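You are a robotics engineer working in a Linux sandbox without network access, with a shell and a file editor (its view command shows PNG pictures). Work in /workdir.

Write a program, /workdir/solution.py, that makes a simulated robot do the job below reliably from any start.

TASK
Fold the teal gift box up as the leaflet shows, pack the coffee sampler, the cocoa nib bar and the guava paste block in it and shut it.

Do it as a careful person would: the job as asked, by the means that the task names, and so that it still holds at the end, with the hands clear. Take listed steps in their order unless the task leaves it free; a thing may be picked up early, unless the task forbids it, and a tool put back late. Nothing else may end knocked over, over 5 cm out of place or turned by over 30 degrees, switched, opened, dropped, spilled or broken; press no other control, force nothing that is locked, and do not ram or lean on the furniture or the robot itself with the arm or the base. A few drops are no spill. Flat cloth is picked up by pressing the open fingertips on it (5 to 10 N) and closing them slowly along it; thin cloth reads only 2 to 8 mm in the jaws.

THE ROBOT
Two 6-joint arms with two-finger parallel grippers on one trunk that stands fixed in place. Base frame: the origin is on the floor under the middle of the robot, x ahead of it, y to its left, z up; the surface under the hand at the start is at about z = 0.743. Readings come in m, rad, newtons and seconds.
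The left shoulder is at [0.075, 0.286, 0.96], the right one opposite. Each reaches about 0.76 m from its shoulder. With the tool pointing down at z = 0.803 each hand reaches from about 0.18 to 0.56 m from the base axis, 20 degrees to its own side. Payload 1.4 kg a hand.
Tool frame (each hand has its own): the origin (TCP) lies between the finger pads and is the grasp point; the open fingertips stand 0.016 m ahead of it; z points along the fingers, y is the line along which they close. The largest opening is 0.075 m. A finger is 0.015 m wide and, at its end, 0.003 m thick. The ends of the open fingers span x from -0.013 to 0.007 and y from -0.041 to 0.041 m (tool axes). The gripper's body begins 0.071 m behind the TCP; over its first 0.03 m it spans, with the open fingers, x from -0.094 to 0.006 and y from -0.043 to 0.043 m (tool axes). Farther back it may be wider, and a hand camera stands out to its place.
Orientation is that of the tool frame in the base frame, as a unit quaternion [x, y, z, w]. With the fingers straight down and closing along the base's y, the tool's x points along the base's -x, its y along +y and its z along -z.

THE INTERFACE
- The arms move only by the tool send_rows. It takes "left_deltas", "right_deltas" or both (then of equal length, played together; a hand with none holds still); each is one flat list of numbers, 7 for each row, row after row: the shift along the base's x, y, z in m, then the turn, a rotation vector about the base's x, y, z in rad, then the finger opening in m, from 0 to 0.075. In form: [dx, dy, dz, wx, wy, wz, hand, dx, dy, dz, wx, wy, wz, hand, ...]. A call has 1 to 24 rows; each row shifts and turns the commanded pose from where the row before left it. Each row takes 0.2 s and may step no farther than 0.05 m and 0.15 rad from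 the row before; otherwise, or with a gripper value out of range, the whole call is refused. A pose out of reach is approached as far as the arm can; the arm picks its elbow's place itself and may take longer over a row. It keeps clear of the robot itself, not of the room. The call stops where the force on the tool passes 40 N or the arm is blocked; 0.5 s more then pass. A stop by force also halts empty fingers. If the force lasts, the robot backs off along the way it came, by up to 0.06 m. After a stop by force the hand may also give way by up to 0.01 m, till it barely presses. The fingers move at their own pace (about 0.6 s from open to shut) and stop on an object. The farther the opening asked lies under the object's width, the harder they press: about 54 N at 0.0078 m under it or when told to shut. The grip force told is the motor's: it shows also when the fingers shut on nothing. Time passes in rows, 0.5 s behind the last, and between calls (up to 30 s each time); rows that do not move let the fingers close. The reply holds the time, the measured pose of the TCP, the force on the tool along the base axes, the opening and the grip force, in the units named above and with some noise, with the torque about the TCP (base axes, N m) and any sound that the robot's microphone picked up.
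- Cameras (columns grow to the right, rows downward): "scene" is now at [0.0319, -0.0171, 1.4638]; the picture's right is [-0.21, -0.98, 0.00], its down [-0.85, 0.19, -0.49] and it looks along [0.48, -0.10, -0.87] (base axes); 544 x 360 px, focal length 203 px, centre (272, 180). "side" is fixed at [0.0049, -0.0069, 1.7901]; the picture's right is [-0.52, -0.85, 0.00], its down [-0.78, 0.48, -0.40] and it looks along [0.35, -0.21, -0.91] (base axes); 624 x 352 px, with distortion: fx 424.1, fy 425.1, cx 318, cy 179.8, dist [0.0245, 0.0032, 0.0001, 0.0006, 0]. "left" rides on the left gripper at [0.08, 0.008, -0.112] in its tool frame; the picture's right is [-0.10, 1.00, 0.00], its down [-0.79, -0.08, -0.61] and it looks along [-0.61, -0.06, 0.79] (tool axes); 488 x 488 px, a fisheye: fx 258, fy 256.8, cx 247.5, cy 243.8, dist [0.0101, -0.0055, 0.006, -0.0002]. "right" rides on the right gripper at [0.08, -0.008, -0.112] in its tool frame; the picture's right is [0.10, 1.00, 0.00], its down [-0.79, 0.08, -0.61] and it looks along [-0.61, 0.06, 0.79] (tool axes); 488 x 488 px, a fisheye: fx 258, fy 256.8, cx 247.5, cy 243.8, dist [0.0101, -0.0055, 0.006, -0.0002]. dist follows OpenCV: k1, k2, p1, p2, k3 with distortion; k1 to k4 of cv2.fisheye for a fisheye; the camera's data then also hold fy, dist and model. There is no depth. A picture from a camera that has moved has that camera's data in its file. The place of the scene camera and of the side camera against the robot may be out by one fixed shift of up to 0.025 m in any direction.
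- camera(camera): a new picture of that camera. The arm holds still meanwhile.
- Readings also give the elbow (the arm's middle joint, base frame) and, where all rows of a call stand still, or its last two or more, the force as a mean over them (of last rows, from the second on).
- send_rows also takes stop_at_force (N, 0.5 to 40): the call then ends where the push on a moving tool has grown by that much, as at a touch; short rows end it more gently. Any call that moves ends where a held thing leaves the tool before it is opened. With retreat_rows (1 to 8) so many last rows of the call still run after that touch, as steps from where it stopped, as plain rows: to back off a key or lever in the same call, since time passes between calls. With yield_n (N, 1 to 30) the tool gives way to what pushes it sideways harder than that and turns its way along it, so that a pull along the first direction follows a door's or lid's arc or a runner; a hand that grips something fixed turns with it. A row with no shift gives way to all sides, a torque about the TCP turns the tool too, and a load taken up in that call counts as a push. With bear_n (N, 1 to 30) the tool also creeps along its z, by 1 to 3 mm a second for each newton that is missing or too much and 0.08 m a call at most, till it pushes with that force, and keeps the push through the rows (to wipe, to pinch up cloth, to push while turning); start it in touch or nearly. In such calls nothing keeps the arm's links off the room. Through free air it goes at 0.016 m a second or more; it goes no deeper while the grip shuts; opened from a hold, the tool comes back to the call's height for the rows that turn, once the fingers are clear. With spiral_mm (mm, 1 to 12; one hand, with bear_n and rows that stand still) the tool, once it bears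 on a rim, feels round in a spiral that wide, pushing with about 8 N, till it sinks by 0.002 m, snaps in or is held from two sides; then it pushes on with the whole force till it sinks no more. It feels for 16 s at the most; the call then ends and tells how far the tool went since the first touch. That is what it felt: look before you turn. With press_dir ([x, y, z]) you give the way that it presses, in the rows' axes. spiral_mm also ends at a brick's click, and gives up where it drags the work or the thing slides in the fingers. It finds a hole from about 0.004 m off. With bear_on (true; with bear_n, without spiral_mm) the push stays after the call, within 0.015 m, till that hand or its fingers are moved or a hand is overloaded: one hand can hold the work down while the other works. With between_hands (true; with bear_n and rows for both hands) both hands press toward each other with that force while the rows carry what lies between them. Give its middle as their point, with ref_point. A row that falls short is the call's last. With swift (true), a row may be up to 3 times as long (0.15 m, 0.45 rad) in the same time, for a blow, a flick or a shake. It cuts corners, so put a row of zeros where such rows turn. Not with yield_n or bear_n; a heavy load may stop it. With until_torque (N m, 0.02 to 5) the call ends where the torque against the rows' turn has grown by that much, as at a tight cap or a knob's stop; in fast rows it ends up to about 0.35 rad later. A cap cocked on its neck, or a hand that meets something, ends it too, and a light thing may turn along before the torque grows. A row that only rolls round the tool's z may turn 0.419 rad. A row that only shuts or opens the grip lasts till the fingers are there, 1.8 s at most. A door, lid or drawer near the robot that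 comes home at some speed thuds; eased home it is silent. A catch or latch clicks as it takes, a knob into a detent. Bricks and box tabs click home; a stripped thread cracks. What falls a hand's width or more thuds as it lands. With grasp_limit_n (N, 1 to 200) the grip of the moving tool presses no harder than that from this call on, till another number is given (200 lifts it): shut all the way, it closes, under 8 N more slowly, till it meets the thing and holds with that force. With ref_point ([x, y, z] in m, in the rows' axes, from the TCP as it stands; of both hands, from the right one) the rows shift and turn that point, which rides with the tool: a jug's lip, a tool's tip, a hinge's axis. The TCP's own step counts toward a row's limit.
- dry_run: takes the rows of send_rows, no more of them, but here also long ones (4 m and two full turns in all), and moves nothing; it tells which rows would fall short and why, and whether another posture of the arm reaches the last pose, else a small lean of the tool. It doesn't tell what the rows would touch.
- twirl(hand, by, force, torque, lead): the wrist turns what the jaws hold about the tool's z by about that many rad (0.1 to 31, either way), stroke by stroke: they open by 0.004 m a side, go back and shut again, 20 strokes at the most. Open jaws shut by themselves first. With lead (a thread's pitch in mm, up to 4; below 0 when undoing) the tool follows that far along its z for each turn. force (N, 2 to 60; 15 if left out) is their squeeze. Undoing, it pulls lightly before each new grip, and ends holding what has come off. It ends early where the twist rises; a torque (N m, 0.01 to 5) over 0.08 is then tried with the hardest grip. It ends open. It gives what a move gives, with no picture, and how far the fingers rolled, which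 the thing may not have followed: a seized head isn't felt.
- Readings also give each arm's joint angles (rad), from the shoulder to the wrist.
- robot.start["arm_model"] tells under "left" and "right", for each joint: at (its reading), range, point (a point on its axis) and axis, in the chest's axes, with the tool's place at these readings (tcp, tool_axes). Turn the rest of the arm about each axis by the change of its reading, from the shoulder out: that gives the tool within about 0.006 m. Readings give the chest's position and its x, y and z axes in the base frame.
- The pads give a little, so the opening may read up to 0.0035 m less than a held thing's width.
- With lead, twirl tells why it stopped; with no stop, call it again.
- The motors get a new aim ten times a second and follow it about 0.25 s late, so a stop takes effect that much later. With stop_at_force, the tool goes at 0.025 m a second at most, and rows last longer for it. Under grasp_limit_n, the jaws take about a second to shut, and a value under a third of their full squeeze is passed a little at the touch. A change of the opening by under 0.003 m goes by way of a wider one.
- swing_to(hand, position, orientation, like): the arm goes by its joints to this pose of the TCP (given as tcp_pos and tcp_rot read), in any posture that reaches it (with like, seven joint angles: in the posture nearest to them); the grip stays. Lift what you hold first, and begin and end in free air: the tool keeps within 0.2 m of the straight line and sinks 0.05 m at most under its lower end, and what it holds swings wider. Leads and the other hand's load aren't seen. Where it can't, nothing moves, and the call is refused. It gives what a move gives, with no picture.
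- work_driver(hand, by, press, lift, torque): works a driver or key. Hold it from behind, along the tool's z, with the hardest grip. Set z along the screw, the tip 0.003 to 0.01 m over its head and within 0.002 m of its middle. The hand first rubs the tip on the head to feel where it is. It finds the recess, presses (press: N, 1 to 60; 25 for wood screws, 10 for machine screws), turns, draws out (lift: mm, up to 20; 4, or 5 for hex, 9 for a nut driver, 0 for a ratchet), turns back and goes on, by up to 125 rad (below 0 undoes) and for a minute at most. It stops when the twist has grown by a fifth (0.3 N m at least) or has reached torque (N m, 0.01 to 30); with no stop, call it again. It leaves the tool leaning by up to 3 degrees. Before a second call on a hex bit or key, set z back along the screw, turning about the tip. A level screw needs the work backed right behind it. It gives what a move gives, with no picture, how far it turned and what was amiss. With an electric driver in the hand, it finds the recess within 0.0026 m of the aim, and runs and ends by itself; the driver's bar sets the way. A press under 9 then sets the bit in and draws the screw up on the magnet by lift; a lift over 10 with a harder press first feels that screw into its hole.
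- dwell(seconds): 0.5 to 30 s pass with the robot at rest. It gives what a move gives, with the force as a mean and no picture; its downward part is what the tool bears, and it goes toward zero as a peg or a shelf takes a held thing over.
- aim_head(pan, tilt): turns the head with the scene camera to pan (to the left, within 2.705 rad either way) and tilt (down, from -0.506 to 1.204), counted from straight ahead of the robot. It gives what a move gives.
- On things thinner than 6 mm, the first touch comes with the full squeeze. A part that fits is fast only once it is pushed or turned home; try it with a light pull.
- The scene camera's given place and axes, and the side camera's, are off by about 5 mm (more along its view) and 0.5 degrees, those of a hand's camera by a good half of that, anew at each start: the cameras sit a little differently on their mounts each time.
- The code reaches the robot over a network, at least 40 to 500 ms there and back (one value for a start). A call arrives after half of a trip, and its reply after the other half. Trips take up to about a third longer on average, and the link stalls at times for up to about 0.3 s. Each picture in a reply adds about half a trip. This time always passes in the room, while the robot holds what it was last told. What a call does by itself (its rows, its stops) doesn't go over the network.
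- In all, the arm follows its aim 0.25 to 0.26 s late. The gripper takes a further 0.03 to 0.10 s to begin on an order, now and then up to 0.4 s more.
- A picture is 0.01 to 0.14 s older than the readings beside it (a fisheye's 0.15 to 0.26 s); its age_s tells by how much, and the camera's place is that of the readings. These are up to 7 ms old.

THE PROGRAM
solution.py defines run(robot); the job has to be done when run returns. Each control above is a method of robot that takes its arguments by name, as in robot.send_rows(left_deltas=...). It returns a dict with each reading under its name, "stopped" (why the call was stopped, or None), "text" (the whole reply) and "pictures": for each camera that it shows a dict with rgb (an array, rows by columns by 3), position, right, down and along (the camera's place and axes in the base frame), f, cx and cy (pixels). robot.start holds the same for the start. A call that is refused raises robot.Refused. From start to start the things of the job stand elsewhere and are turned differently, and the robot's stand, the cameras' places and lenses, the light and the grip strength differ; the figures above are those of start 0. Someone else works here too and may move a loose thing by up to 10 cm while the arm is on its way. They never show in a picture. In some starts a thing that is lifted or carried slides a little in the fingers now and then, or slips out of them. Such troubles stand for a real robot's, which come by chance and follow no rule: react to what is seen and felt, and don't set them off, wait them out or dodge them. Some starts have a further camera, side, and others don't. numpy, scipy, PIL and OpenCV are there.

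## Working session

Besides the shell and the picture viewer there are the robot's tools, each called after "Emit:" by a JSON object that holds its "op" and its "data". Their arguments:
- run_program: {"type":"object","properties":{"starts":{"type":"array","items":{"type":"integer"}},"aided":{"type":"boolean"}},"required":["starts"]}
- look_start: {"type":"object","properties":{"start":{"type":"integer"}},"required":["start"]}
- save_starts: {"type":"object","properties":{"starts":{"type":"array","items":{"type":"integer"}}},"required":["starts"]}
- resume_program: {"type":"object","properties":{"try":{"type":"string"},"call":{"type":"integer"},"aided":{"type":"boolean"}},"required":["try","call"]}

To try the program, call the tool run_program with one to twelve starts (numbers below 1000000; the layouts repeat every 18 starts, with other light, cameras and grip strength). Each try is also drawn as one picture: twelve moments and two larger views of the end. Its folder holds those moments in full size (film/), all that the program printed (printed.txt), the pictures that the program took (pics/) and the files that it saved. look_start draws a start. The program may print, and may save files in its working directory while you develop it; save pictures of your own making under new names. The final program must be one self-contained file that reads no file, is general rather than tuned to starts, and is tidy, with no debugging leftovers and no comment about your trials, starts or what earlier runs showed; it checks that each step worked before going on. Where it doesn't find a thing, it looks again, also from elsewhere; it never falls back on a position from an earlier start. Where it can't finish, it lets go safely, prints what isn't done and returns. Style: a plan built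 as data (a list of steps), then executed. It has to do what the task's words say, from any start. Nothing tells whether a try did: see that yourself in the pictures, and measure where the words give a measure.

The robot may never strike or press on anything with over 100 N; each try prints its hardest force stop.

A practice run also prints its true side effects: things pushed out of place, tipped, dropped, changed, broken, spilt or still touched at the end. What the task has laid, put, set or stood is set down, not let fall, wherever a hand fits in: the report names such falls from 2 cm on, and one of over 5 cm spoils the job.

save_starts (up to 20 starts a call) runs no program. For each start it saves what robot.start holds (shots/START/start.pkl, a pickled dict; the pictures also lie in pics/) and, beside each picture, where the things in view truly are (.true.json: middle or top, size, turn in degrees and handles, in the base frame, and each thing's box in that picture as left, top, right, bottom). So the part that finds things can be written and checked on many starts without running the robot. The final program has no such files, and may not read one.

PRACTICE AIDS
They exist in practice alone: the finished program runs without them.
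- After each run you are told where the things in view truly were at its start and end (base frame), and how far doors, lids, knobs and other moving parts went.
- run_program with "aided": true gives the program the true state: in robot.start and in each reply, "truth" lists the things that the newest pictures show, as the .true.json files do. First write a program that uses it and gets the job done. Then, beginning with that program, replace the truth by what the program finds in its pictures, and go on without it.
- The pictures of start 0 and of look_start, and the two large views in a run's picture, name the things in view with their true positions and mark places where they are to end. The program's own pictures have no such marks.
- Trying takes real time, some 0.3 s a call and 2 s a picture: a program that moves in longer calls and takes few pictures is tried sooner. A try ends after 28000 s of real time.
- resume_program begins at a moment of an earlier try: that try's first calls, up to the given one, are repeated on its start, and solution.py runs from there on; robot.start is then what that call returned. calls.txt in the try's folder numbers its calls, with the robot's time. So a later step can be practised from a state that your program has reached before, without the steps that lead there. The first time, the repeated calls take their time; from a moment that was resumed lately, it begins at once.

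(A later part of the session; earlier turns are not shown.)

Emit:
{"op": "resume_program", "data": {"try": "061_start27", "call": 340, "aided": true}}

```text
start 27: the program ran to its end; ended at 1024 s after 177 calls; force stops 2, the hardest at 42 N; side effects: none; picture: runs/062_start27/film.png
truly, at the start (base frame, m): teal gift box middle [0.366, -0.004, 0.744], turned -89.0 degrees; coffee sampler middle [0.4, 0.327, 0.753], turned 143.0 degrees; teal gift box inside top [0.37, -0.004, 0.746], turned -89.0 degrees; cocoa nib bar middle [0.624, 0.332, 0.751], turned 88.0 degrees; guava paste block middle [0.538, -0.268, 0.751], turned -2.0 degrees; teal gift box right front ear middle [0.276, -0.128, 0.744], turned to -0.0 degrees (shut 90.0, open 0.0); teal gift box front wall middle [0.273, -0.006, 0.744], turned to 0.0 degrees (shut 90.0, open 0.0); teal gift box right outer wall middle [0.369, -0.135, 0.744], turned to 0.0 degrees (shut 90.0, open 0.0); teal gift box right wall top middle [0.369, -0.171, 0.744], turned to 0.0 degrees (shut 90.0, open 0.0); teal gift box right inner wall middle [0.37, -0.206, 0.744], turned to 0.0 degrees (shut 90.0, open 0.0); teal gift box left front ear middle [0.272, 0.117, 0.744], turned to -0.0 degrees (shut 90.0, open 0.0); teal gift box right back ear middle [0.461, -0.125, 0.744], turned to 0.0 degrees (shut 90.0, open 0.0); teal gift box back wall middle [0.461, -0.002, 0.744], turned to -0.0 degrees (shut 90.0, open 0.0); teal gift box left outer wall middle [0.364, 0.127, 0.744], turned to 0.0 degrees (shut 90.0, open 0.0); teal gift box left wall top middle [0.364, 0.163, 0.744], turned to 0.0 degrees (shut 90.0, open 0.0); teal gift box left back ear middle [0.457, 0.12, 0.744], turned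 to 0.0 degrees (shut 90.0, open 0.0)
truly, at the end (base frame, m): teal gift box middle [0.413, 0.004, 0.744], turned -82.0 degrees; coffee sampler middle [0.417, 0.374, 0.753], turned 89.0 degrees; teal gift box inside top [0.417, 0.005, 0.746], turned -82.0 degrees; cocoa nib bar middle [0.624, 0.332, 0.751], turned 88.0 degrees; guava paste block middle [0.457, -0.375, 0.751], turned -93.0 degrees; teal gift box left inner wall middle [0.385, 0.204, 0.752], turned to 13.8 degrees (shut 90.0, open 0.0); teal gift box right inner wall middle [0.433, -0.142, 0.792], turned to 78.2 degrees (shut 90.0, open 0.0); teal gift box left wall top middle [0.39, 0.17, 0.745], turned to -0.2 degrees (shut 90.0, open 0.0); teal gift box left lid wing middle [0.494, 0.128, 0.865], turned to 1.0 degrees (shut 90.0, open 0.0); teal gift box right lid wing middle [0.524, -0.093, 0.865], turned to 0.0 degrees (shut 90.0, open 0.0); teal gift box left outer wall middle [0.395, 0.134, 0.745], turned to 0.0 degrees (shut 90.0, open 0.0); teal gift box left front ear middle [0.351, 0.109, 0.779], turned to 50.3 degrees (shut 90.0, open 0.0); teal gift box right front ear middle [0.386, -0.099, 0.78], turned to 82.7 degrees (shut 90.0, open 0.0); teal gift box right outer wall middle [0.43, -0.125, 0.753], turned to 14.5 degrees (shut 90.0, open 0.0); teal gift box left back ear middle [0.443, 0.109, 0.782], turned to 80.6 degrees (shut 90.0, open 0.0); teal gift box right back ear middle [0.47, -0.089, 0.782], turned to 78.9 degrees (shut 90.0, open 0.0)
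truly, parts that move: teal gift box right front ear turns from 90 (shut) to 0 (open) degrees: -0 at the start, -17.9 to 159 on the way, 82.7 at the end; teal gift box front wall turns from 90 (shut) to 0 (open) degrees: 0 at the start, 0 to 144.3 on the way, 78.9 at the end; teal gift box right outer wall turns from 90 (shut) to 0 (open) degrees: 0 at the start, -0.5 to 94.5 on the way, 14.5 at the end; teal gift box right wall top turns from 90 (shut) to 0 (open) degrees: 0 at the start, -0.5 to 59.6 on the way, 32.8 at the end; teal gift box right inner wall turns from 90 (shut) to 0 (open) degrees: 0 at the start, -0.2 to 132.2 on the way, 78.2 at the end; teal gift box left front ear turns from 90 (shut) to 0 (open) degrees: -0 at the start, -17.9 to 151.1 on the way, 50.3 at the end; teal gift box right back ear turns from 90 (shut) to 0 (open) degrees: 0 at the start, -4.8 to 141.3 on the way, 78.9 at the end; teal gift box back wall turns from 90 (shut) to 0 (open) degrees: -0 at the start, -0 to 85.4 on the way, 81 at the end
```

Emit:
{"op": "resume_program", "data": {"try": "061_start34", "call": 391, "aided": true}}

```text
start 34: the program ran to its end; ended at 1158 s after 192 calls; force stops 1, the hardest at 40 N; side effects: none; picture: runs/063_start34/film.png
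truly, at the start (base frame, m): teal gift box middle [0.42, -0.015, 0.744], turned -81.0 degrees; coffee sampler middle [0.477, 0.285, 0.753], turned -10.0 degrees; teal gift box inside top [0.424, -0.015, 0.746], turned -81.0 degrees; cocoa nib bar middle [0.613, 0.272, 0.751], turned -118.0 degrees; guava paste block middle [0.608, -0.264, 0.751], turned -167.0 degrees; teal gift box left front ear middle [0.309, 0.091, 0.744], turned to -0.0 degrees (shut 90.0, open 0.0); teal gift box left wall top middle [0.394, 0.15, 0.744], turned to 0.0 degrees (shut 90.0, open 0.0); teal gift box left outer wall middle [0.4, 0.114, 0.744], turned to 0.0 degrees (shut 90.0, open 0.0); teal gift box left inner wall middle [0.388, 0.184, 0.744], turned to 0.0 degrees (shut 90.0, open 0.0); teal gift box right front ear middle [0.348, -0.151, 0.744], turned to -0.0 degrees (shut 90.0, open 0.0); teal gift box front wall middle [0.328, -0.03, 0.744], turned to 0.0 degrees (shut 90.0, open 0.0); teal gift box left back ear middle [0.493, 0.12, 0.744], turned to 0.0 degrees (shut 90.0, open 0.0); teal gift box right outer wall middle [0.441, -0.144, 0.744], turned to 0.0 degrees (shut 90.0, open 0.0); teal gift box right wall top middle [0.447, -0.18, 0.744], turned to 0.0 degrees (shut 90.0, open 0.0); teal gift box right inner wall middle [0.452, -0.215, 0.744], turned to 0.0 degrees (shut 90.0, open 0.0); teal gift box back wall middle [0.513, 0.0, 0.744], turned to -0.0 degrees (shut 90.0, open 0.0)
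truly, at the end (base frame, m): teal gift box middle [0.436, 0.002, 0.744], turned -69.0 degrees; coffee sampler middle [0.413, 0.381, 0.753], turned -90.0 degrees; teal gift box inside top [0.439, 0.003, 0.746], turned -69.0 degrees; cocoa nib bar middle [0.613, 0.272, 0.751], turned -118.0 degrees; guava paste block middle [0.608, -0.264, 0.751], turned -167.0 degrees; teal gift box left inner wall middle [0.365, 0.19, 0.754], turned to 16.3 degrees (shut 90.0, open 0.0); teal gift box left lid wing middle [0.474, 0.135, 0.868], turned to 0.6 degrees (shut 90.0, open 0.0); teal gift box left wall top middle [0.377, 0.158, 0.745], turned to 0.3 degrees (shut 90.0, open 0.0); teal gift box left outer wall middle [0.39, 0.125, 0.745], turned to 0.0 degrees (shut 90.0, open 0.0); teal gift box left back ear middle [0.438, 0.11, 0.78], turned to 78.1 degrees (shut 90.0, open 0.0); teal gift box left front ear middle [0.357, 0.092, 0.777], turned to 52.6 degrees (shut 90.0, open 0.0); teal gift box right front ear middle [0.435, -0.101, 0.778], turned to 87.3 degrees (shut 90.0, open 0.0); teal gift box right inner wall middle [0.473, -0.099, 0.813], turned to 74.1 degrees (shut 90.0, open 0.0); teal gift box right outer wall middle [0.477, -0.109, 0.771], turned to 52.8 degrees (shut 90.0, open 0.0); teal gift box right back ear middle [0.506, -0.073, 0.78], turned to 90.1 degrees (shut 90.0, open 0.0); teal gift box right lid wing middle [0.552, -0.073, 0.868], turned to 0.1 degrees (shut 90.0, open 0.0)
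truly, parts that move: teal gift box left front ear turns from 90 (shut) to 0 (open) degrees: -0 at the start, -26.6 to 143 on the way, 52.6 at the end; teal gift box left wall top turns from 90 (shut) to 0 (open) degrees: 0 at the start, -0.6 to 6.2 on the way, 0.3 at the end; teal gift box left outer wall turns from 90 (shut) to 0 (open) degrees: 0 at the start, -0.1 to 1.9 on the way, 0 at the end; teal gift box left inner wall turns from 90 (shut) to 0 (open) degrees: 0 at the start, -0.1 to 38.8 on the way, 16.3 at the end; teal gift box right front ear turns from 90 (shut) to 0 (open) degrees: -0 at the start, -26.6 to 161.9 on the way, 87.3 at the end; teal gift box front wall turns from 90 (shut) to 0 (open) degrees: 0 at the start, 0 to 147.4 on the way, 85.2 at the end; teal gift box left back ear turns from 90 (shut) to 0 (open) degrees: 0 at the start, -4 to 146.1 on the way, 78.1 at the end; teal gift box right outer wall turns from 90 (shut) to 0 (open) degrees: 0 at the start, -0.3 to 97 on the way, 52.8 at the end
```

```bash
cd /workdir; ls -lt --time-style=full-iso runs | head -4; tail -70 /tmp/top.log | awk 'NF==1 || $9>20'
```

```text
total 352
drwxr-xr-x 4 agent agent  4096 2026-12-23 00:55:12.557319530 +0000 063_start34
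drwxr-xr-x 4 agent agent  4096 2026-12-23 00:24:13.153230639 +0000 062_start27
drwxr-xr-x 4 agent agent 12288 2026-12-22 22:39:46.352931046 +0000 061_start32
00:46:02
00:47:02
00:48:02
00:49:03
00:50:03
00:51:03
00:52:03
00:53:04
00:54:04
00:55:04
```

```bash
cd /workdir/dev; cat lg.sh; cut -c1-190 ../runs/062_start27/log.txt | head -90
```

```text
#!/bin/bash
# lg.sh RUNPREFIX [from-step [to-step]]
for d in /workdir/runs/$1*; do echo "#### $(basename $d)"; awk -v a="${2:-0}" -v b="${3:-99}" '/^== /{s=$2+0} s>=a && s<=b' $d/log.txt | cut -c1-${W:-190}; done
== 16a roll the right side wall over the ears call 340 t=717
  348 front wall l[ 42 -65  39] g2 F[-1 -1  0] box[425 -10 -89] back=67 front=84 LBE=80 LFE=81 LI=14 RBE=79 RFE=83 RI=23
  355 under r[182 -16   5] g0 F[ 4  4 -3] box[424  -9 -89] RI=39 RT=6
  356 raised r[ 92 -17  83] g0 F[ 2 -2  0] box[424  -9 -89] RBE=90 RFE=90 RI=32 RO=90
  357 spread r[121  -5  54] g53 F[ 4 -4  5] box[424  -9 -89] RBE=100 RFE=126 RI=47 RO=94 RT=14
  368 ear l[94 37 40] g2 F[2 1 2] box[426  -9 -89] LBE=89 RBE=94 RFE=100 RI=87 RO=91 RT=24
  372 square l[94 29 33] g2 F[2 0 8] box[426  -8 -89] RBE=89 RFE=90 RT=28
  374 rolled r[ 98 -16  26] g35 F[ 0 -1  7] box[426  -8 -88] RI=116 RT=34
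  !375 t=776 stopped in row 3 (right hand): the held thing left the tool; the commanded pose is now the measured one
  !377 t=779 stopped in row 4 (right hand): the held thing left the tool; the commanded pose is now the measured one
  378 squeezed [91. 17. 28.] g8.4 gf54.9 F[1. 1. 4.] t=56.1 i=123.3 heard=0
  379 palm10 [91. 15. 24.] g9.1 gf19.1 F[-7. -2. 24.] t=58.0 i=121.5 heard=0
  380 palm18 [93.  9. 16.] g9.1 gf18.6 F[-8. -3. 30.] t=58.9 i=120.7 heard=0
  381 palm20 [94.  9. 14.] g9.3 gf12.2 F[-6. -2. 33.] t=59.2 i=120.3 heard=0
  382 palm22 [93. 10. 12.] g10.0 gf7.4 F[-3. -2. 33.] t=59.5 i=120.1 heard=0
  383 palm22 [93. 10. 12.] g9.9 gf7.2 F[-4. -2. 33.] t=59.6 i=119.9 heard=0
  !384 t=789 stopped in row 1 (right hand): the force on the tool passed its limit at 42 N (the readings are from after the
PRINT   trouble: stopped in row 1 (right hand): the force on the tool passed its limit at 42 N (the readings are from after the stop); the commanded pose is now the measured one
TROUBLE Trouble('stopped in row 1 (right hand): the force on the tool passed its limit at 42 N (the readings ['side_wall:1362', 'press_home:1339', 'go:737']
  384 exc l[99 35 35] g2 F[0 1 0] box[443  -8 -82] tilt1 z0.746 LBE=85 RT=49
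  385 exc r[87 19 18] g26 F[0 1 4] box[443  -8 -82] tilt1 z0.745 
 look (442, 0.92, 1667) [353. -22. -89.] err[ 0.4 -0.4  0.1] back=73 LBE=85(80) RFE=78(83) RO=53(52) RT=40(33) RI=64(72)
== 16b roll the right side wall over the ears call 402 t=816
-- bring [415.   0. -90.]
  407 front wall l[ 41 -65  40] g2 F[-2 -1  0] box[366 -23 -89] back=73 LBE=80 RFE=83 RI=72 RO=52
 look (491, 0.92, 1665) [412.   1. -90.] err[-0.6  1.8  0.1] LBE=85(80) RT=40(33) RI=64(72)
  422 front wall l[ 41 -66  39] g2 F[0 2 0] box[423  -2 -90] 
  430 under r[191 -16   3] g0 F[4 3 0] box[423  -1 -90] RBE=79 RT=33
  431 raised r[101 -28  76] g0 F[ 4 -4  2] box[423  -1 -90] RBE=86 RFE=88 RO=81
  432 spread r[144 -14  52] g54 F[ 8 -3 14] box[423  -1 -90] RBE=68 RFE=83 RI=68 RO=38 RT=47
  440 ear l[97 35 36] g2 F[1 0 5] box[426   3 -90] back=78 LBE=90 RBE=124 RFE=86 RI=61 RO=62 RT=54
  444 square l[94 25 28] g2 F[-1  4 13] box[426   3 -90] RBE=88
  446 rolled r[114  -4  64] g36 F[ 4 -7 33] box[426   4 -89] RFE=96 RI=73 RO=66 RT=44
  !447 t=905 stopped in row 4 (right hand): the force on the tool passed its limit at 40 N (the readings are from after the
PRINT   trouble: stopped in row 4 (right hand): the force on the tool passed its limit at 40 N (the readings are from after the stop); the commanded pose is now the measured one
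TROUBLE Trouble('stopped in row 4 (right hand): the force on the tool passed its limit at 40 N (the readings ['side_wall:1362', 'press_home:1329', 'go:737']
  447 exc l[96 29 32] g2 F[-2  0  2] box[428   4 -89] RI=77 RT=40
  448 exc r[95 -1 73] g32 F[ 1 -2  4] box[428   4 -89] 
 look (452, 0.9, 1585) [416.  13. -89.] err[-0.7  0.2 -0.3] back=80 RT=45(33) RI=59(72)
== 16c roll the right side wall over the ears call 465 t=930
  471 front wall l[ 42 -63  40] g2 F[-2 -2  1] box[429  11 -89] LBE=81 RFE=83 RI=72
  478 under r[183 -15   5] g0 F[ 3  3 -3] box[428  12 -89] RBE=80 RO=51 RT=33
  479 raised r[ 93 -14  78] g0 F[ 1  0 -2] box[428  12 -89] RI=75 RO=59
  480 spread r[129  -4  57] g53 F[ 6 -3 14] box[428  12 -89] RBE=74 RO=32 RT=43
  490 ear l[94 31 34] g2 F[-2 -3  2] box[428  12 -90] front=87 LBE=90 RBE=92 RFE=92 RI=111 RO=21 RT=47
  494 square l[93 24 28] g2 F[-1  3 15] box[428  12 -89] 
  496 rolled r[107 -14  15] g35 F[-1  0  3] box[429  12 -89] RBE=85 RFE=85 RI=130 RT=52
  499 squeezed [93. 20. 17.] g1.7 gf55.0 F[2. 3. 2.] t=43.6 i=122.1 heard=0
PRINT   trouble: the right side flap did not roll over
TROUBLE Trouble('the right side flap did not roll over') ['side_wall:1362']
  499 exc l[98 24 27] g2 F[-2  1 14] box[435  14 -85] LBE=86 LFE=76 RFE=88 RI=122 RO=9 RT=44
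  500 exc r[93 20 17] g2 F[-3  2  2] box[435  14 -85] 
 look (486, 0.89, 1749) [403.   6. -82.] err[ 0.5  0.4 -0.2] front=81 back=74 LFE=52(50) LBE=86(81) RBE=82(79) RO=13(14) RT=42(33) RI=69(78)
EXC Trouble('it did not work in 3 tries') ['perform:1616']
end t= 1023.8
```

```bash
cd /workdir/dev; cut -c1-190 ../runs/063_start34/log.txt | head -70
```

```text
== 16a roll the right side wall over the ears call 391 t=809
  397 front wall l[ 42 -63  40] g2 F[0 1 0] box[408   9 -87] back=66 front=87 LBE=80 LFE=78 LI=16 RBE=78 RFE=86
  403 under r[183 -13   4] g0 F[ 4  6 -4] box[408  10 -86] front=81 RI=26 RO=7 RT=7
  404 raised r[ 98 -17  78] g0 F[ 2  0 -3] box[408  10 -86] RBE=89 RFE=89 RI=17 RO=88 RT=3
  405 spread r[123  -7  51] g54 F[ 4 -1  7] box[408  10 -86] RBE=107 RFE=150 RI=29 RO=97 RT=14
  414 ear l[92 38 41] g2 F[-2 -3  4] box[409  11 -86] front=84 LBE=90 RBE=102 RI=77 RO=94 RT=26
  418 square l[93 26 30] g2 F[2 0 8] box[409  11 -86] RBE=142 RI=71 RT=32
  420 rolled r[92 -6 55] g43 F[ 5 -8 27] box[409  11 -86] RBE=153 RFE=146 RI=96 RT=7
  423 squeezed [75. 63. 77.] g0.0 gf40.4 F[0. 1. 9.] t=24.9 i=55.8 heard=0
PRINT   trouble: the right side flap did not roll over
TROUBLE Trouble('the right side flap did not roll over') ['side_wall:1362']
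  423 exc l[108  33  30] g2 F[-3  3  7] box[435  23 -76] LBE=84 RBE=99 RFE=96 RI=56 RO=91 RT=25
  424 exc r[75 63 77] g0 F[-1  1  9] box[435  23 -76] 
 look (447, 0.9, 2077) [376.  47. -89.] err[ 0.2 -1.6 -0.6] front=72 back=77 LBE=85(80) RBE=88 RO=53(52) RT=21(18) RI=51(55)
== 16b roll the right side wall over the ears call 441 t=894
-- bring [415.   0. -90.]
  !442 t=908 right hand out of reach, approached as far as the arm can: row 16 (row 16: the arm would meet the robot's body
PRINT   trouble: the right hand fell short
TROUBLE Trouble('the right hand fell short') ['carry_by_front:1075', 'take_front_wall:1060', 'swing:271']
  442 exc l[265 -31 135] g75 F[ 0 -4 -1] box[377  49 -88] front=72 RBE=91 RFE=87 RO=52 RT=18
  443 exc r[ 145 -137   74] g44 F[-4  5 -1] box[377  49 -88] 
 look (542, 0.92, 1916) [375.  47. -89.] err[-0.9 -1.4 -0.6] LBE=86(80)
-- bring [415.   0. -90.]
  465 front wall r[ 41 -74  38] g3 F[ 3 -2  2] box[377  49 -88] back=77 LBE=80
 look (509, 0.9, 1914) [414.   2. -89.] err[-1.8 -2.4 -0.5] LBE=85(80)
  480 front wall l[ 42 -72  38] g2 F[-1  0 -1] box[417   5 -89] 
  485 under r[181 -15   8] g0 F[ 2  3 -3] box[415   5 -88] front=82
  486 raised r[ 94 -13  88] g0 F[ 2 -2 -2] box[415   5 -88] RI=59 RO=68
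  487 spread r[115   1  62] g54 F[ 0 -3  4] box[415   5 -88] RI=65 RO=73 RT=21
  496 ear l[94 30 36] g2 F[2 3 1] box[415   5 -88] front=89 LBE=90 RI=88 RO=88 RT=30
  499 square l[93 24 28] g2 F[-1 -3 13] box[416   5 -89] 
  501 rolled r[ 99 -12  26] g35 F[-1  1  4] box[416   5 -89] RI=117 RT=34
  504 squeezed [95. 16. 22.] g8.6 gf58.0 F[ 1.  0. -1.] t=56.8 i=122.6 heard=0
  505 palm10 [93. 13. 17.] g9.0 gf20.6 F[-5. -4. 20.] t=59.3 i=120.3 heard=0
  506 palm18 [95.  9. 12.] g9.0 gf20.8 F[-4. -2. 25.] t=60.3 i=119.3 heard=0
  507 palm20 [95.  8.  9.] g9.3 gf13.2 F[-2. -1. 24.] t=60.6 i=119.0 heard=0
  508 palm22 [94.  7.  4.] g9.4 gf7.7 F[ 0. -2. 24.] t=60.7 i=118.9 heard=0
  509 palm22 [94.  7.  4.] g9.4 gf7.3 F[ 0. -3. 24.] t=60.7 i=118.9 heard=0
  510 open [89. 15. 13.] g25.6 gf0.4 F[0. 2. 0.] t=53.5 i=112.2 heard=0
  512 squeezed [94. 17. 17.] g8.3 gf55.5 F[ 3.  3. -1.] t=56.9 i=122.5 heard=0
  513 palm10 [93. 13. 13.] g8.9 gf19.4 F[-1. -2. 16.] t=59.3 i=120.2 heard=0
  514 palm18 [92. 10. 10.] g9.0 gf19.6 F[-3. -3. 23.] t=60.4 i=119.3 heard=0
  515 palm20 [94.  7.  6.] g9.3 gf12.9 F[-2. -4. 24.] t=60.7 i=118.9 heard=0
  516 palm22 [94.  6.  3.] g9.6 gf7.6 F[-0. -1. 24.] t=60.8 i=118.8 heard=0
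  517 palm22 [94.  6.  3.] g9.6 gf7.3 F[ 0. -2. 24.] t=60.8 i=118.8 heard=0
  518 open [87. 14. 13.] g26.6 gf0.0 F[-2. -0.  1.] t=57.7 i=106.6 heard=0
  520 squeezed [94. 16. 20.] g8.6 gf53.5 F[ 2.  2. -0.] t=57.3 i=122.1 heard=0
  521 palm10 [93. 13. 15.] g9.0 gf19.3 F[-5. -3. 17.] t=59.5 i=120.1 heard=0
  522 palm18 [93. 10. 11.] g9.0 gf19.3 F[-3. -2. 24.] t=60.5 i=119.2 heard=0
  523 palm20 [94.  7.  7.] g9.3 gf12.8 F[-3. -1. 24.] t=61.6 i=118.1 heard=0
  524 palm22 [95.  6.  4.] g9.4 gf7.1 F[-2.  2. 23.] t=62.5 i=117.2 heard=0
  525 palm22 [95.  6.  4.] g9.4 gf6.6 F[-1.  1. 23.] t=63.1 i=116.7 heard=0
  526 open [87. 13. 13.] g26.2 gf0.0 F[-5.  0.  4.] t=59.3 i=105.2 heard=0
 look (498, 0.91, 1708) [420.   0. -84.] err[-2.  -1.1 -0.2] front=90(88) back=80 LFE=81(64) LBE=85(80) RT=82(35) RI=104(74)
== 16c roll the right side wall over the ears call 533 t=1068
  541 front wall l[ 41 -62  40] g2 F[0 2 0] box[423   2 -83] back=80 LBE=80 LFE=64 RI=74
  546 under r[181 -14  10] g0 F[ 2  2 -2] box[423   3 -83] front=82 RO=53
  547 raised r[ 92 -15  82] g0 F[ 1  3 -3] box[423   3 -83] 
  548 spread r[120  -4  66] g54 F[ 4 -3  9] box[423   3 -83] RBE=95 RO=57 RT=42
  558 ear l[93 28 33] g2 F[-2 -2  4] box[423   4 -83] LBE=90 RBE=105 RI=62 RO=63 RT=52
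  560 square l[93 24 27] g2 F[-1 -4 10] box[424   4 -83] RBE=91 RI=66
  562 rolled r[103   0  66] g36 F[ 2 -6 25] box[424   4 -83] RI=82 RT=35
  565 squeezed [74. 60. 72.] g0.0 gf44.6 F[2. 4. 5.] t=34.7 i=83.2 heard=0
PRINT   trouble: the right side flap did not roll over
TROUBLE Trouble('the right side flap did not roll over') ['side_wall:1362']
  565 exc l[97 26 27] g2 F[-1 -1  9] box[446   3 -73] LBE=81
  566 exc r[74 60 72] g0 F[-3  2  5] box[446   3 -73] 
 look (455, 0.91, 1441) [434.  -0. -70.] err[-0.7 -1.6 -0.6] front=85 back=83 lid=-2 LFE=54(53) LBE=82(78) RFE=88(87) RBE=78(90) RT=80(36) RI=107(74)
EXC Trouble('it did not work in 3 tries') ['perform:1616']
end t= 1158.1
```

```bash
cd /workdir/runs; ls -d * | tail -42 | tr '\n' ' '; grep -il click */log.txt */printed.txt */calls.txt 2>/dev/null | tr '\n' ' '
```

```text
039_start4 040_start4 041_start4 042_start4 043_start4 044_start4 045_start4 046_start4 047_start4 048_start4 049_start4 050_start4 051_start4 052_start4 053_start4 054_start4 055_start4 056_start4 056_start5 056_start6 056_start7 057_start4 058_start4 059_start4 060_start0 060_start11 060_start13 060_start14 060_start16 060_start7 061_start18 061_start19 061_start22 061_start24 061_start25 061_start27 061_start29 061_start32 061_start34 061_start35 062_start27 063_start34 043_start4/log.txt 044_start4/log.txt 045_start4/log.txt 046_start4/log.txt 047_start4/log.txt 050_start4/log.txt 051_start4/log.txt 052_start4/log.txt 053_start4/log.txt 054_start4/log.txt 055_start4/log.txt 
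```

```bash
cd /workdir/dev; ls; ls ../runs/063_start34 | head -70 | tr '\n' ' '; cat v.py
```

```text
b_see_old.py
batch.py
c_job_old.py
calib.py
cam.py
dbg.py
dbg_old.py
e1.py
e10.py
e11.py
e12.py
e13.py
e14.py
e15.py
e16.py
e17.py
e18.py
e19.py
e2.py
e20.py
e21.py
e22.py
e23.py
e24.py
e25.py
e26.py
e27.py
e28.py
e29.py
e3.py
e30.py
e4.py
e5.py
e6.py
e7.py
e8.py
e9.py
ed.py
env.py
fing.py
fitk.py
flat.py
fr.py
g1.py
g2.py
g3.py
kin.py
lg.sh
lib0.py
lib1.py
lib2.py
mk.sh
n1.py
n2.py
null.py
rect.py
rep.py
rep_old.py
s1.py
s2.py
s3.py
s4.py
s5.py
sets.pkl
sim.sh
sm.sh
stub.py
t1.py
t2.py
t3.py
t9.py
top.py
v.py
vis.py
vt1.py
calls.txt film film.png log.txt pics printed.txt shot001_exc_left.pkl shot002_exc_right.pkl shot003_exc_scene.pkl shot004_16a_left.pkl shot005_16a_right.pkl shot006_16a_scene.pkl shot007_exc_left.pkl shot008_exc_right.pkl shot009_exc_scene.pkl shot010_16b_left.pkl shot011_16b_right.pkl shot012_16b_scene.pkl shot013_16b_left.pkl shot014_16b_right.pkl shot015_16b_scene.pkl shot016_16b_left.pkl shot017_16b_right.pkl shot018_16b_scene.pkl shot019_exc_left.pkl shot020_exc_right.pkl shot021_exc_scene.pkl shot022_16c_left.pkl shot023_16c_right.pkl shot024_16c_scene.pkl solution.py state_16a.pkl state_16b.pkl state_16c.pkl import sys,glob,pickle,cv2,numpy as np
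def lastrun(): return sorted(glob.glob('/workdir/runs/*'),key=lambda p:int(p.split('/')[-1].split('_')[0]))[-1]
def mont(ims,cols,w=None):
    H=max(i.shape[0] for i in ims);W=max(i.shape[1] for i in ims)
    ims=[cv2.copyMakeBorder(i,0,H-i.shape[0],0,W-i.shape[1],0) for i in ims]
    while len(ims)%cols: ims.append(np.zeros_like(ims[0]))
    return np.vstack([np.hstack(ims[i:i+cols]) for i in range(0,len(ims),cols)])
if __name__=='__main__':
    d=lastrun() if sys.argv[1]=='-' else glob.glob('/workdir/runs/'+sys.argv[1]+'*')[0]
    fs=sorted(glob.glob(d+'/shot*.pkl')); cols=int(sys.argv[2]); sc=float(sys.argv[3])
    sel=sys.argv[4:]
    if sel:
        out=[]
        for a in sel:
            if a[0].isdigit():
                lo,hi=(a.split('-')+[a])[:2]; out+=[f for f in fs if int(lo)<=int(f.split('shot')[-1][:3])<=int(hi)]
            else: out+=[f for f in fs if a in f.split('/')[-1]]
        fs=out
    ims=[]
    for f in fs:
        r=pickle.load(open(f,'rb')); n,c=list(r['pictures'].items())[0]; im=c['rgb']
        if n in('left','right'): im=im[:400]
        im=(255*(im/255.)**0.8).astype(np.uint8)
        k=sc*488/im.shape[1]
        im=cv2.resize(im,None,fx=k,fy=k,interpolation=cv2.INTER_CUBIC if k>1 else cv2.INTER_AREA)
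        cv2.putText(im,f.split('/')[-1][4:-4],(3,14),0,0.5,(255,255,0),1); ims.append(im)
    cv2.imwrite('/workdir/pics/a.png',mont(ims,cols)[...,::-1])
```

```bash
cd /workdir/runs; for r in 043 044 045 046 047 050; do echo "## $r"; grep -i -B7 -A1 click ${r}_start4/log.txt | cut -c1-200 | head -24; done
```

```text
## 043
264 roll1 r[188  -5  67] g0 F[ 4  5 -2] box[432  24 -87] BW=60 FW=74 LBE=85 LFE=84 RBE=38 RFE=54 RIW=30 ROW=21 RWT=8
265 roll2 r[130  -5 104] g0 F[ 3  1 -2] box[432  24 -87] BW=58 FW=66 LBE=85 LFE=84 RBE=66 RFE=70 RIW=37 ROW=53 RWT=12
266 roll3 r[65 -6 96] g0 F[ 4 -3  2] box[432  24 -87] BW=58 FW=66 LBE=85 LFE=84 RBE=91 RFE=90 RIW=44 ROW=90 RWT=14
267 roll4 r[50 -6 75] g62 F[ 4 -5  6] box[432  24 -87] BW=58 FW=67 LBE=85 LFE=84 RBE=94 RFE=94 RIW=81 ROW=92 RWT=9
268 roll5 r[52 -5 71] g52 F[ 3 -5 13] box[432  24 -87] BW=59 FW=67 LBE=85 LFE=84 RBE=94 RFE=94 RIW=88 ROW=92 RWT=7
269 roll6 r[61 -2 69] g36 F[ 0 -4 19] box[432  24 -87] BW=60 FW=67 LBE=85 LFE=84 RBE=92 RFE=92 RIW=97 ROW=91 RWT=3
270 roll7 r[74 -2 68] g23 F[ 5 -9 22] box[433  24 -87] BW=61 FW=67 LBE=85 LFE=84 RBE=90 RFE=90 RIW=105 ROW=90 RWT=2
271 click r[78 -1 68] g19 F[ 5 -8 24] box[433  24 -87] BW=61 FW=67 LBE=85 LFE=84 RBE=90 RFE=90 RIW=108 ROW=90 RWT=3
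272 rest r[ 81 -36 102] g30 F[ 1  1 -2] box[432  24 -88] BW=62 FW=68 LBE=85 LFE=84 RBE=75 RFE=78 RIW=80 ROW=63 RWT=4
## 044
255 roll1 r[188  -4  67] g0 F[ 3  3 -3] box[408  -3 -92] BW=66 FW=76 LBE=97 LFE=102 RBE=96 RFE=103 RIW=29 ROW=22 RWT=7
256 roll2 r[129  -5 104] g0 F[ 3 -3 -3] box[408  -3 -92] BW=66 FW=76 LBE=97 LFE=102 RBE=96 RFE=103 RIW=30 ROW=58 RWT=8
257 roll3 r[67 -7 93] g0 F[ 5 -4  2] box[408  -3 -92] BW=66 FW=76 LBE=97 LFE=102 RBE=102 RFE=113 RIW=35 ROW=95 RWT=11
258 roll4 r[49 -6 71] g62 F[ 3 -3  4] box[408  -3 -92] BW=65 FW=75 LBE=97 LFE=100 RBE=111 RFE=128 RIW=54 ROW=98 RWT=35
259 roll5 r[52 -5 65] g52 F[ 4 -6 13] box[408  -3 -92] BW=65 FW=74 LBE=97 LFE=100 RBE=108 RFE=124 RIW=75 ROW=97 RWT=25
260 roll6 r[54 -5 64] g36 F[-1 -5 21] box[408  -3 -91] BW=65 FW=74 LBE=97 LFE=100 RBE=108 RFE=122 RIW=82 ROW=97 RWT=19
261 roll7 r[59 -4 65] g31 F[ 3 -7 24] box[409  -3 -91] BW=65 FW=73 LBE=97 LFE=100 RBE=106 RFE=117 RIW=99 ROW=97 RWT=3
262 click r[60 -4 64] g30 F[ 4 -8 27] box[409  -3 -91] BW=65 FW=73 LBE=97 LFE=100 RBE=106 RFE=116 RIW=101 ROW=97
263 rest r[ 78 -35 104] g30 F[-2  3 -2] box[408  -3 -92] BW=65 FW=73 LBE=97 LFE=100 RBE=95 RFE=103 RIW=63 ROW=67 RWT=15
--
273 roll1 l[187  -6  64] g0 F[-2  0 -2] box[410  -3 -92] BW=86 FW=85 LIW=31 LOW=19 LWT=7 lid=-5 RBE=148 RFE=103 RIW=87 ROW=84 RWT=21
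274 roll2 l[123  -8 103] g0 F[-1  4 -2] box[416 -44 -88] BW=81 FW=85 LBE=96 LFE=100 LIW=18 LOW=11 RBE=96 RFE=103 ROW=56
275 roll3 l[ 62 -11  88] g0 F[-2 -4  0] box[416 -44 -88] BW=81 FW=85 LBE=96 LFE=100 LIW=18 LOW=11 RBE=96 RFE=103 ROW=56
276 roll4 l[ 59 -15  58] g62 F[1 4 1] box[416 -44 -88] BW=81 FW=85 LBE=96 LFE=100 LIW=18 LOW=11 RBE=96 RFE=103 ROW=56
277 roll5 l[ 70 -16  35] g52 F[-2  0  2] box[416 -44 -88] BW=81 FW=85 LBE=96 LFE=100 LIW=18 LOW=11 RBE=96 RFE=103 RIW=64 ROW=56
278 roll6 l[75 -9 28] g34 F[1 0 3] box[416 -44 -88] BW=81 FW=85 LBE=96 LFE=100 LIW=18 LOW=11 RBE=96 RFE=103 RIW=64 ROW=56
279 roll7 l[83 -7 23] g17 F[ 0 -2  2] box[416 -44 -88] BW=81 FW=85 LBE=96 LFE=100 LIW=18 LOW=11 RBE=96 RFE=103 RIW=64 ROW=56
280 click l[94 -6 20] g0 F[1 1 2] box[416 -44 -88] BW=81 FW=85 LBE=96 LFE=100 LIW=18 LOW=11 RBE=96 RFE=103 RIW=64 ROW=56
281 rest l[ 77 -40  98] g30 F[ 0  2 -3] box[416 -44 -88] BW=81 FW=85 LBE=96 LFE=100 LIW=18 LOW=10 RBE=96 RFE=103 RIW=64 ROW=56
## 045
257 roll1 r[187  -6  66] g0 F[ 3  5 -4] box[411  -2 -92] tilt4 z0.751 BW=76 LBE=93 LFE=90 LIW=17 LOW=2 RFE=87 RIW=30 ROW=17 RWT=8
258 roll2 r[128  -7 102] g0 F[ 2  2 -2] box[410  -1 -93] tilt1 z0.746 BW=72 LBE=93 LFE=90 LOW=2 RBE=88 RFE=87 RIW=31 ROW=56 RWT=8
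259 roll3 r[70 -5 93] g0 F[ 8 -6  2] box[410  -1 -93] BW=72 LBE=92 LFE=90 RBE=92 RFE=95 RIW=38 ROW=91 RWT=13
260 roll4 r[53 -5 71] g62 F[ 3 -3  3] box[409   0 -93] BW=72 LBE=93 LFE=90 RBE=98 RFE=97 RIW=48 ROW=91 RWT=48
261 roll5 r[54 -3 58] g52 F[ 4 -3  9] box[409   0 -93] BW=72 LBE=93 LFE=90 RBE=93 RFE=91 RIW=85 ROW=90 RWT=33
262 roll6 r[59  1 55] g35 F[-1 -2 14] box[410   0 -93] BW=72 LBE=92 LFE=90 RBE=92 RFE=90 RIW=98 ROW=90 RWT=26
263 roll7 r[65  3 56] g28 F[ 4 -6 16] box[411  -1 -92] BW=72 LBE=92 LFE=90 RBE=91 RFE=92 RIW=108 ROW=90 RWT=20
264 click r[67  3 55] g28 F[ 1 -5 20] box[411  -1 -92] BW=73 LBE=92 LFE=90 RBE=90 RFE=90 RIW=110 ROW=90 RWT=19
== state rollr at call 264 t=710
## 046
257 roll1 r[188  -4  67] g0 F[ 3  5 -3] box[413  -4 -89] tilt1 z0.746 BW=86 LBE=88 LFE=90 LIW=17 RFE=87 RIW=30 ROW=20 RWT=7
258 roll2 r[128  -5 105] g0 F[ 4 -1  0] box[413  -4 -89] LBE=88 LFE=90 RBE=88 RFE=88 RIW=32 RLW=-10 ROW=57 RWT=9
259 roll3 r[70 -6 93] g0 F[ 5 -1  3] box[413  -3 -89] LBE=88 LFE=90 RBE=90 RFE=90 RIW=40 RLW=-10 ROW=90 RWT=14
260 roll4 r[50 -6 69] g62 F[ 2 -2  3] box[413  -3 -89] LBE=88 LFE=90 RBE=89 RFE=90 RIW=48 RLW=-10 ROW=88 RWT=52
261 roll5 r[60 -5 47] g52 F[0 0 3] box[413  -3 -89] FW=91 LBE=88 LFE=90 RBE=89 RFE=89 RIW=59 ROW=86 RWT=73
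262 roll6 r[65 -2 36] g34 F[-4  1  1] box[413  -3 -89] FW=91 LBE=88 LFE=90 RBE=89 RFE=90 RIW=66 ROW=88 RWT=81
263 roll7 r[78 -2 34] g20 F[-2  1  6] box[413  -3 -89] FW=91 LBE=88 LFE=90 RBE=90 RFE=90 RIW=74 ROW=90 RWT=90
264 click r[80 -2 34] g15 F[ 2 -3 11] box[413  -3 -89] FW=91 LBE=88 LFE=90 RBE=90 RFE=90 RIW=94 ROW=90 RWT=76
== state rollr at call 264 t=711
--
268 roll1 l[188  -5  64] g0 F[-5  7 -4] box[417   1 -90] tilt2 z0.748 FW=89 LFE=90 LIW=30 LOW=18 LWT=7 RBE=90 RFE=90 RIW=109 RLW=-10 ROW=90 RWT=71
269 roll2 l[129  -7 100] g0 F[-1  3 -3] box[417   1 -90] tilt1 z0.747 LBE=88 LFE=90 LIW=29 LOW=61 LWT=7 RBE=90 RFE=90 RIW=110 ROW=90 RWT=71
270 roll3 l[75 -7 90] g0 F[-6 -4  3] box[418   0 -90] tilt1 z0.746 LBE=90 LFE=90 LIW=42 LOW=90 LWT=23 RBE=90 RFE=90 RIW=110 ROW=90 RWT=70
271 roll4 l[52 -6 65] g62 F[-1 -3  2] box[418   0 -90] tilt1 z0.745 FW=89 LBE=91 LFE=90 LIW=45 LOW=88 LWT=63 RBE=90 RFE=90 RIW=110 ROW=90 RWT=70
272 roll5 l[60 -5 43] g52 F[ 0 -1  5] box[418   0 -90] FW=89 LBE=89 LFE=90 LIW=52 LOW=87 LWT=83 RBE=90 RFE=90 RIW=110 ROW=90 RWT=70
273 roll6 l[68 -2 34] g34 F[1 0 4] box[418   0 -90] FW=89 LBE=89 LFE=90 LIW=55 LOW=89 LWT=94 RBE=90 RFE=90 RIW=111 ROW=90 RWT=70
274 roll7 l[80 -1 31] g20 F[-1 -1  7] box[419  -1 -91] FW=89 LBE=91 LFE=90 LIW=79 LOW=90 LWT=85 RBE=90 RFE=90 RIW=111 ROW=90 RWT=69
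275 click l[89  0 30] g8 F[1 1 8] box[419  -2 -91] FW=88 LBE=90 LFE=90 LIW=105 LOW=90 LWT=75 RBE=90 RFE=90 RIW=111 ROW=90 RWT=69
276 rest l[ 79 -40  92] g31 F[-1 -1 -2] box[419  -2 -91] FW=88 LBE=90 LFE=90 LIW=104 LOW=90 LWT=75 RBE=90 RFE=90 RIW=110 ROW=90 RWT=70
## 047
  !286 t=759 heard: click, click
286 p8 l[94 -5 72] g0 F[-3 -4 13] box[393 -10 -91] BW=84 FW=86 LBE=90 LFE=90 LIW=99 LOW=90 LWT=80 RWT=46
## 050
302 p20 l[94 -6 72] g0 F[-2 -3 24] box[416 -10 -91] BW=85 FW=91 LBE=90 LFE=90 LIW=104 LOW=90 LWT=71 RWT=70
305 p20 r[95 -9 67] g0 F[-1  1 22] box[416 -10 -91] BW=83 FW=91 LIW=104 RBE=90 RFE=90 RIW=109 RLW=-10 ROW=90 RWT=70
311 look clicked  box[416 -10 -91] LBE=90 LFE=90 LIW=104 LOW=90 LWT=71 RFE=90 RIW=109 RLW=-10 ROW=90 RWT=70
== state clicked at call 311 t=818
coffee sampler (np.float64(507.4578826945844), np.float64(226.49003127267486), -144.0) 22 0.8122541751758346
```

```bash
cd /workdir/dev; python3 v.py 063_start34 3 1.0 16-18 22-24
```

```text
(no output)
```

View /workdir/pics/a.png

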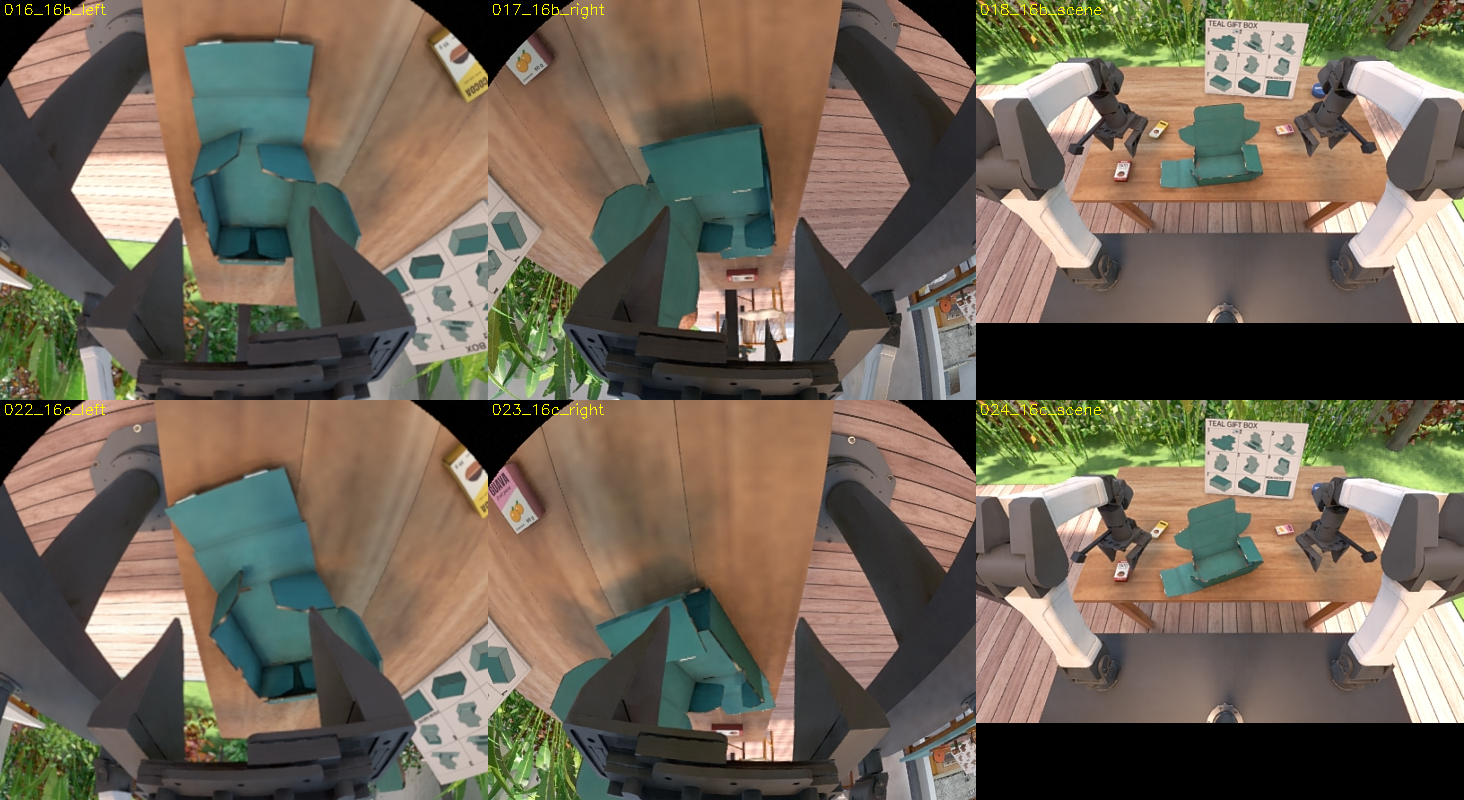

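```bash
cd /workdir/runs; for r in 051 052 053 054 055; do echo "## $r"; grep -i -B9 -A2 "heard" ${r}_start4/log.txt | grep -v '^ look' | cut -c1-170 | head -34; done
```

```text
## 051
304 palm10 r[90 18 19] g12 F[-1  2 12] box[418 -11 -91] BW=83 FW=91 LIW=104 LOW=90 LWT=71 RIW=107 RLW=-10 ROW=90 RWT=70
305 palm20 r[93 14 14] g12 F[ 0  0 23] box[417 -11 -91] BW=83 FW=91 LIW=104 LOW=90 LWT=71 RIW=107 RLW=-10 ROW=90 RWT=70
306 palm28 r[93 10  9] g12 F[ 0  2 30] box[417 -11 -91] tilt1 z0.745 BW=83 FW=91 LIW=104 LOW=90 LWT=71 RIW=107 RLW=-10 ROW=90 RWT=70
308 out r[ 95 -36 111] g26 F[-1  4 -3] box[417 -13 -91] BW=83 FW=91 LIW=104 LOW=90 LWT=71 RIW=107 RLW=-10 ROW=90 RWT=70
313 p8 r[ 91 -13  68] g0 F[ 1  1 10] box[417 -13 -91] BW=83 FW=91 LIW=104 LOW=90 LWT=71 RIW=107 RLW=-10 ROW=90 RWT=70
314 p16 r[ 91 -14  67] g0 F[ 3 -2 17] box[417 -13 -91] BW=83 FW=91 LIW=104 LOW=90 LWT=71 RIW=107 RLW=-10 ROW=90 RWT=70
315 p26 r[ 92 -17  65] g0 F[ 1  0 25] box[417 -13 -91] BW=83 FW=91 LIW=103 LOW=90 LWT=71 RIW=106 RLW=-10 ROW=90 RWT=70
320 squeezed l[93 20 33] g8 F[-2 -4  2] box[416 -13 -92] BW=83 FW=91 LIW=112 LOW=90 LWT=68 RIW=107 RLW=-10 ROW=90 RWT=70
321 out l[ 95 -38 107] g26 F[ 4  5 -2] box[366  14 -87] tilt21 z0.782 BW=83 FW=91 LIW=87 LOW=88 LWT=69 RIW=107 RLW=-10 ROW=90 RWT=70
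  !326 t=853 heard: click, click
326 p8 l[91  5 75] g13 F[-1  8 18] box[ 269  130 -169] tilt43 z0.791 BW=84 FW=91 LIW=100 LOW=90 LWT=80 lid=-2 RIW=107 ROW=90 RWT=70
327 p16 l[93  2 64] g15 F[-3 11 20] box[ 267  129 -169] tilt44 z0.787 BW=84 FW=91 LIW=100 LOW=90 LWT=81 lid=-3 RIW=107 ROW=90 RWT=70
## 052
300 in [94. 22. 25.] g50.1 gf0.1 F[-4. -0.  2.] t=69.5 i=109.2 X=90.2 Z=3.1 [416. -10. -91.]
301 squeezed [92. 25. 26.] g8.3 gf50.3 F[-2. -0.  2.] t=69.9 i=110.2 X=91.8 Z=3.0 [417. -10. -91.]
302 limit20 [92. 25. 26.] g8.9 gf22.2 F[-1.  0.  1.] t=69.9 i=110.2 X=91.8 Z=3.0 [417. -10. -91.]
303 palm8 [92. 23. 24.] g8.9 gf21.9 F[-4.  0. 18.] t=70.2 i=109.9 X=91.8 Z=3.0 [417. -10. -91.]
  !304 t=802 heard: click, click
304 palm18 [94. 18. 18.] g9.1 gf23.3 F[-3. -2. 25.] t=80.0 i=100.3 X=91.7 Z=1.9 [417. -10. -91.]
  !305 t=804 stopped in row 3 (right hand): the arm was blocked; the commanded pose is now the measured one
## 053
300 in [94. 22. 25.] g50.1 gf0.1 F[-4. -0.  2.] t=69.5 i=109.2 X=90.2 Z=3.1 [416. -10. -91.]
301 squeezed [92. 25. 26.] g8.3 gf50.3 F[-2. -0.  2.] t=69.6 i=110.5 X=91.8 Z=3.1 [416. -10. -91.]
302 palm10 [92. 23. 23.] g8.9 gf20.6 F[-4. -1. 19.] t=70.2 i=109.8 X=91.7 Z=3.0 [416. -10. -91.]
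  !303 t=801 heard: click, click
303 palm18 [94. 18. 18.] g9.0 gf20.7 F[-3. -1. 24.] t=80.0 i=100.4 X=91.9 Z=1.9 [416. -10. -91.]
304 eased [94. 16. 13.] g9.3 gf6.3 F[-2.  1. 21.] t=88.0 i=92.4 X=91.8 Z=0.9 [415. -11. -91.]
## 054
259 roll3 r[88 -6 91] g0 F[ 4 -4  0] box[412  -3 -90] LBE=89 LFE=90 RBE=90 RFE=90 RIW=24 RLW=-10 ROW=90 RWT=5
260 roll4 r[79 -6 90] g44 F[-1  1  6] box[412  -3 -90] LBE=89 LFE=90 RBE=90 RFE=90 RIW=37 RLW=-10 ROW=90 RWT=12
261 roll5 r[67 -6 73] g48 F[ 2 -2  4] box[412  -3 -90] LBE=89 LFE=90 RBE=90 RFE=90 RIW=40 RLW=-10 ROW=90 RWT=54
262 roll6 r[63 -4 49] g44 F[ 2 -2  3] box[412  -3 -90] FW=91 LBE=89 LFE=90 RBE=90 RFE=90 RIW=43 ROW=89 RWT=90
263 roll7 r[66 -2 32] g34 F[-2  0  5] box[412  -3 -90] FW=91 LBE=89 LFE=90 RBE=89 RFE=90 RIW=55 ROW=89 RWT=94
264 waited r[66 -2 31] g34 F[-1  0  4] box[412  -3 -90] FW=91 LBE=89 LFE=90 RBE=89 RFE=90 RIW=56 ROW=89 RWT=94
265 deep [83. 17. 24.] g26.7 gf1.1 F[-1.  0.  4.] t=93.6 i=68.0 X=70.5 Z=3.6 [413.  -3. -89.]
266 squeezed [90. 20. 25.] g8.4 gf50.3 F[-0.  1.  1.] t=69.3 i=110.7 X=91.7 Z=3.1 [414.  -2. -89.]
267 palm10 [90. 18. 22.] g8.9 gf20.4 F[-6. -2. 20.] t=73.8 i=106.4 X=91.8 Z=2.6 [414.  -2. -89.]
  !268 t=726 heard: click, click
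268 palm18 [92. 14. 15.] g9.2 gf21.0 F[-4. -3. 24.] t=80.0 i=100.3 X=91.7 Z=1.9 [414.  -2. -89.]
269 eased [92. 13. 13.] g9.4 gf6.7 F[-3. -1. 23.] t=90.5 i=89.9 X=91.8 Z=0.6 [414.  -2. -89.]
## 055
290 roll7 l[66 -5 28] g34 F[2 0 4] box[414  -4 -89] FW=91 LBE=90 LFE=90 LIW=60 LOW=89 LWT=94 RBE=90 RFE=90 RIW=90 ROW=90 RWT=91
291 waited l[67 -5 28] g34 F[ 3 -1  4] box[414  -4 -89] FW=91 LBE=90 LFE=90 LIW=60 LOW=89 LWT=94 RBE=90 RFE=90 RIW=90 ROW=90 RWT=91
292 deep [84. 14. 21.] g26.3 gf3.6 F[ 1. -1.  2.] t=93.5 i=69.3 X=71.8 Z=3.2 [419.  -4. -91.]
293 squeezed [89. 17. 23.] g8.7 gf35.0 F[ 1. -5. -1.] t=69.6 i=110.4 X=91.7 Z=3.1 [421.  -6. -92.]
294 palm10 [90. 15. 20.] g8.7 gf34.8 F[-5. -1. 21.] t=69.9 i=110.1 X=91.7 Z=3.0 [421.  -6. -92.]
295 palm18 [94. 10. 13.] g8.7 gf35.1 F[-5. -1. 27.] t=70.2 i=109.9 X=91.8 Z=3.0 [421.  -6. -92.]
296 palm20 [94. 10. 12.] g8.7 gf34.6 F[-4.  0. 29.] t=70.6 i=109.5 X=91.8 Z=3.0 [421.  -6. -92.]
297 palm22 [95. 10. 12.] g8.7 gf35.1 F[-6.  2. 31.] t=71.5 i=108.6 X=91.8 Z=2.9 [421.  -6. -92.]
298 eased [95. 10. 12.] g8.7 gf34.6 F[-6.  3. 31.] t=72.6 i=107.5 X=91.7 Z=2.7 [421.  -6. -92.]
  !299 t=800 heard: click, click
299 open [82. 18. 20.] g39.6 gf0.0 F[ 0. -2.  5.] t=89.0 i=90.3 X=90.5 Z=0.8 [421.  -6. -92.]
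300 out l[ 94 -43  80] g40 F[ 2  4 -2] box[421  -6 -92] BW=85 FW=91 LFE=90 LIW=90 LOW=90 LWT=89 RBE=90 RFE=90 RIW=90 ROW=90 RWT=91
```

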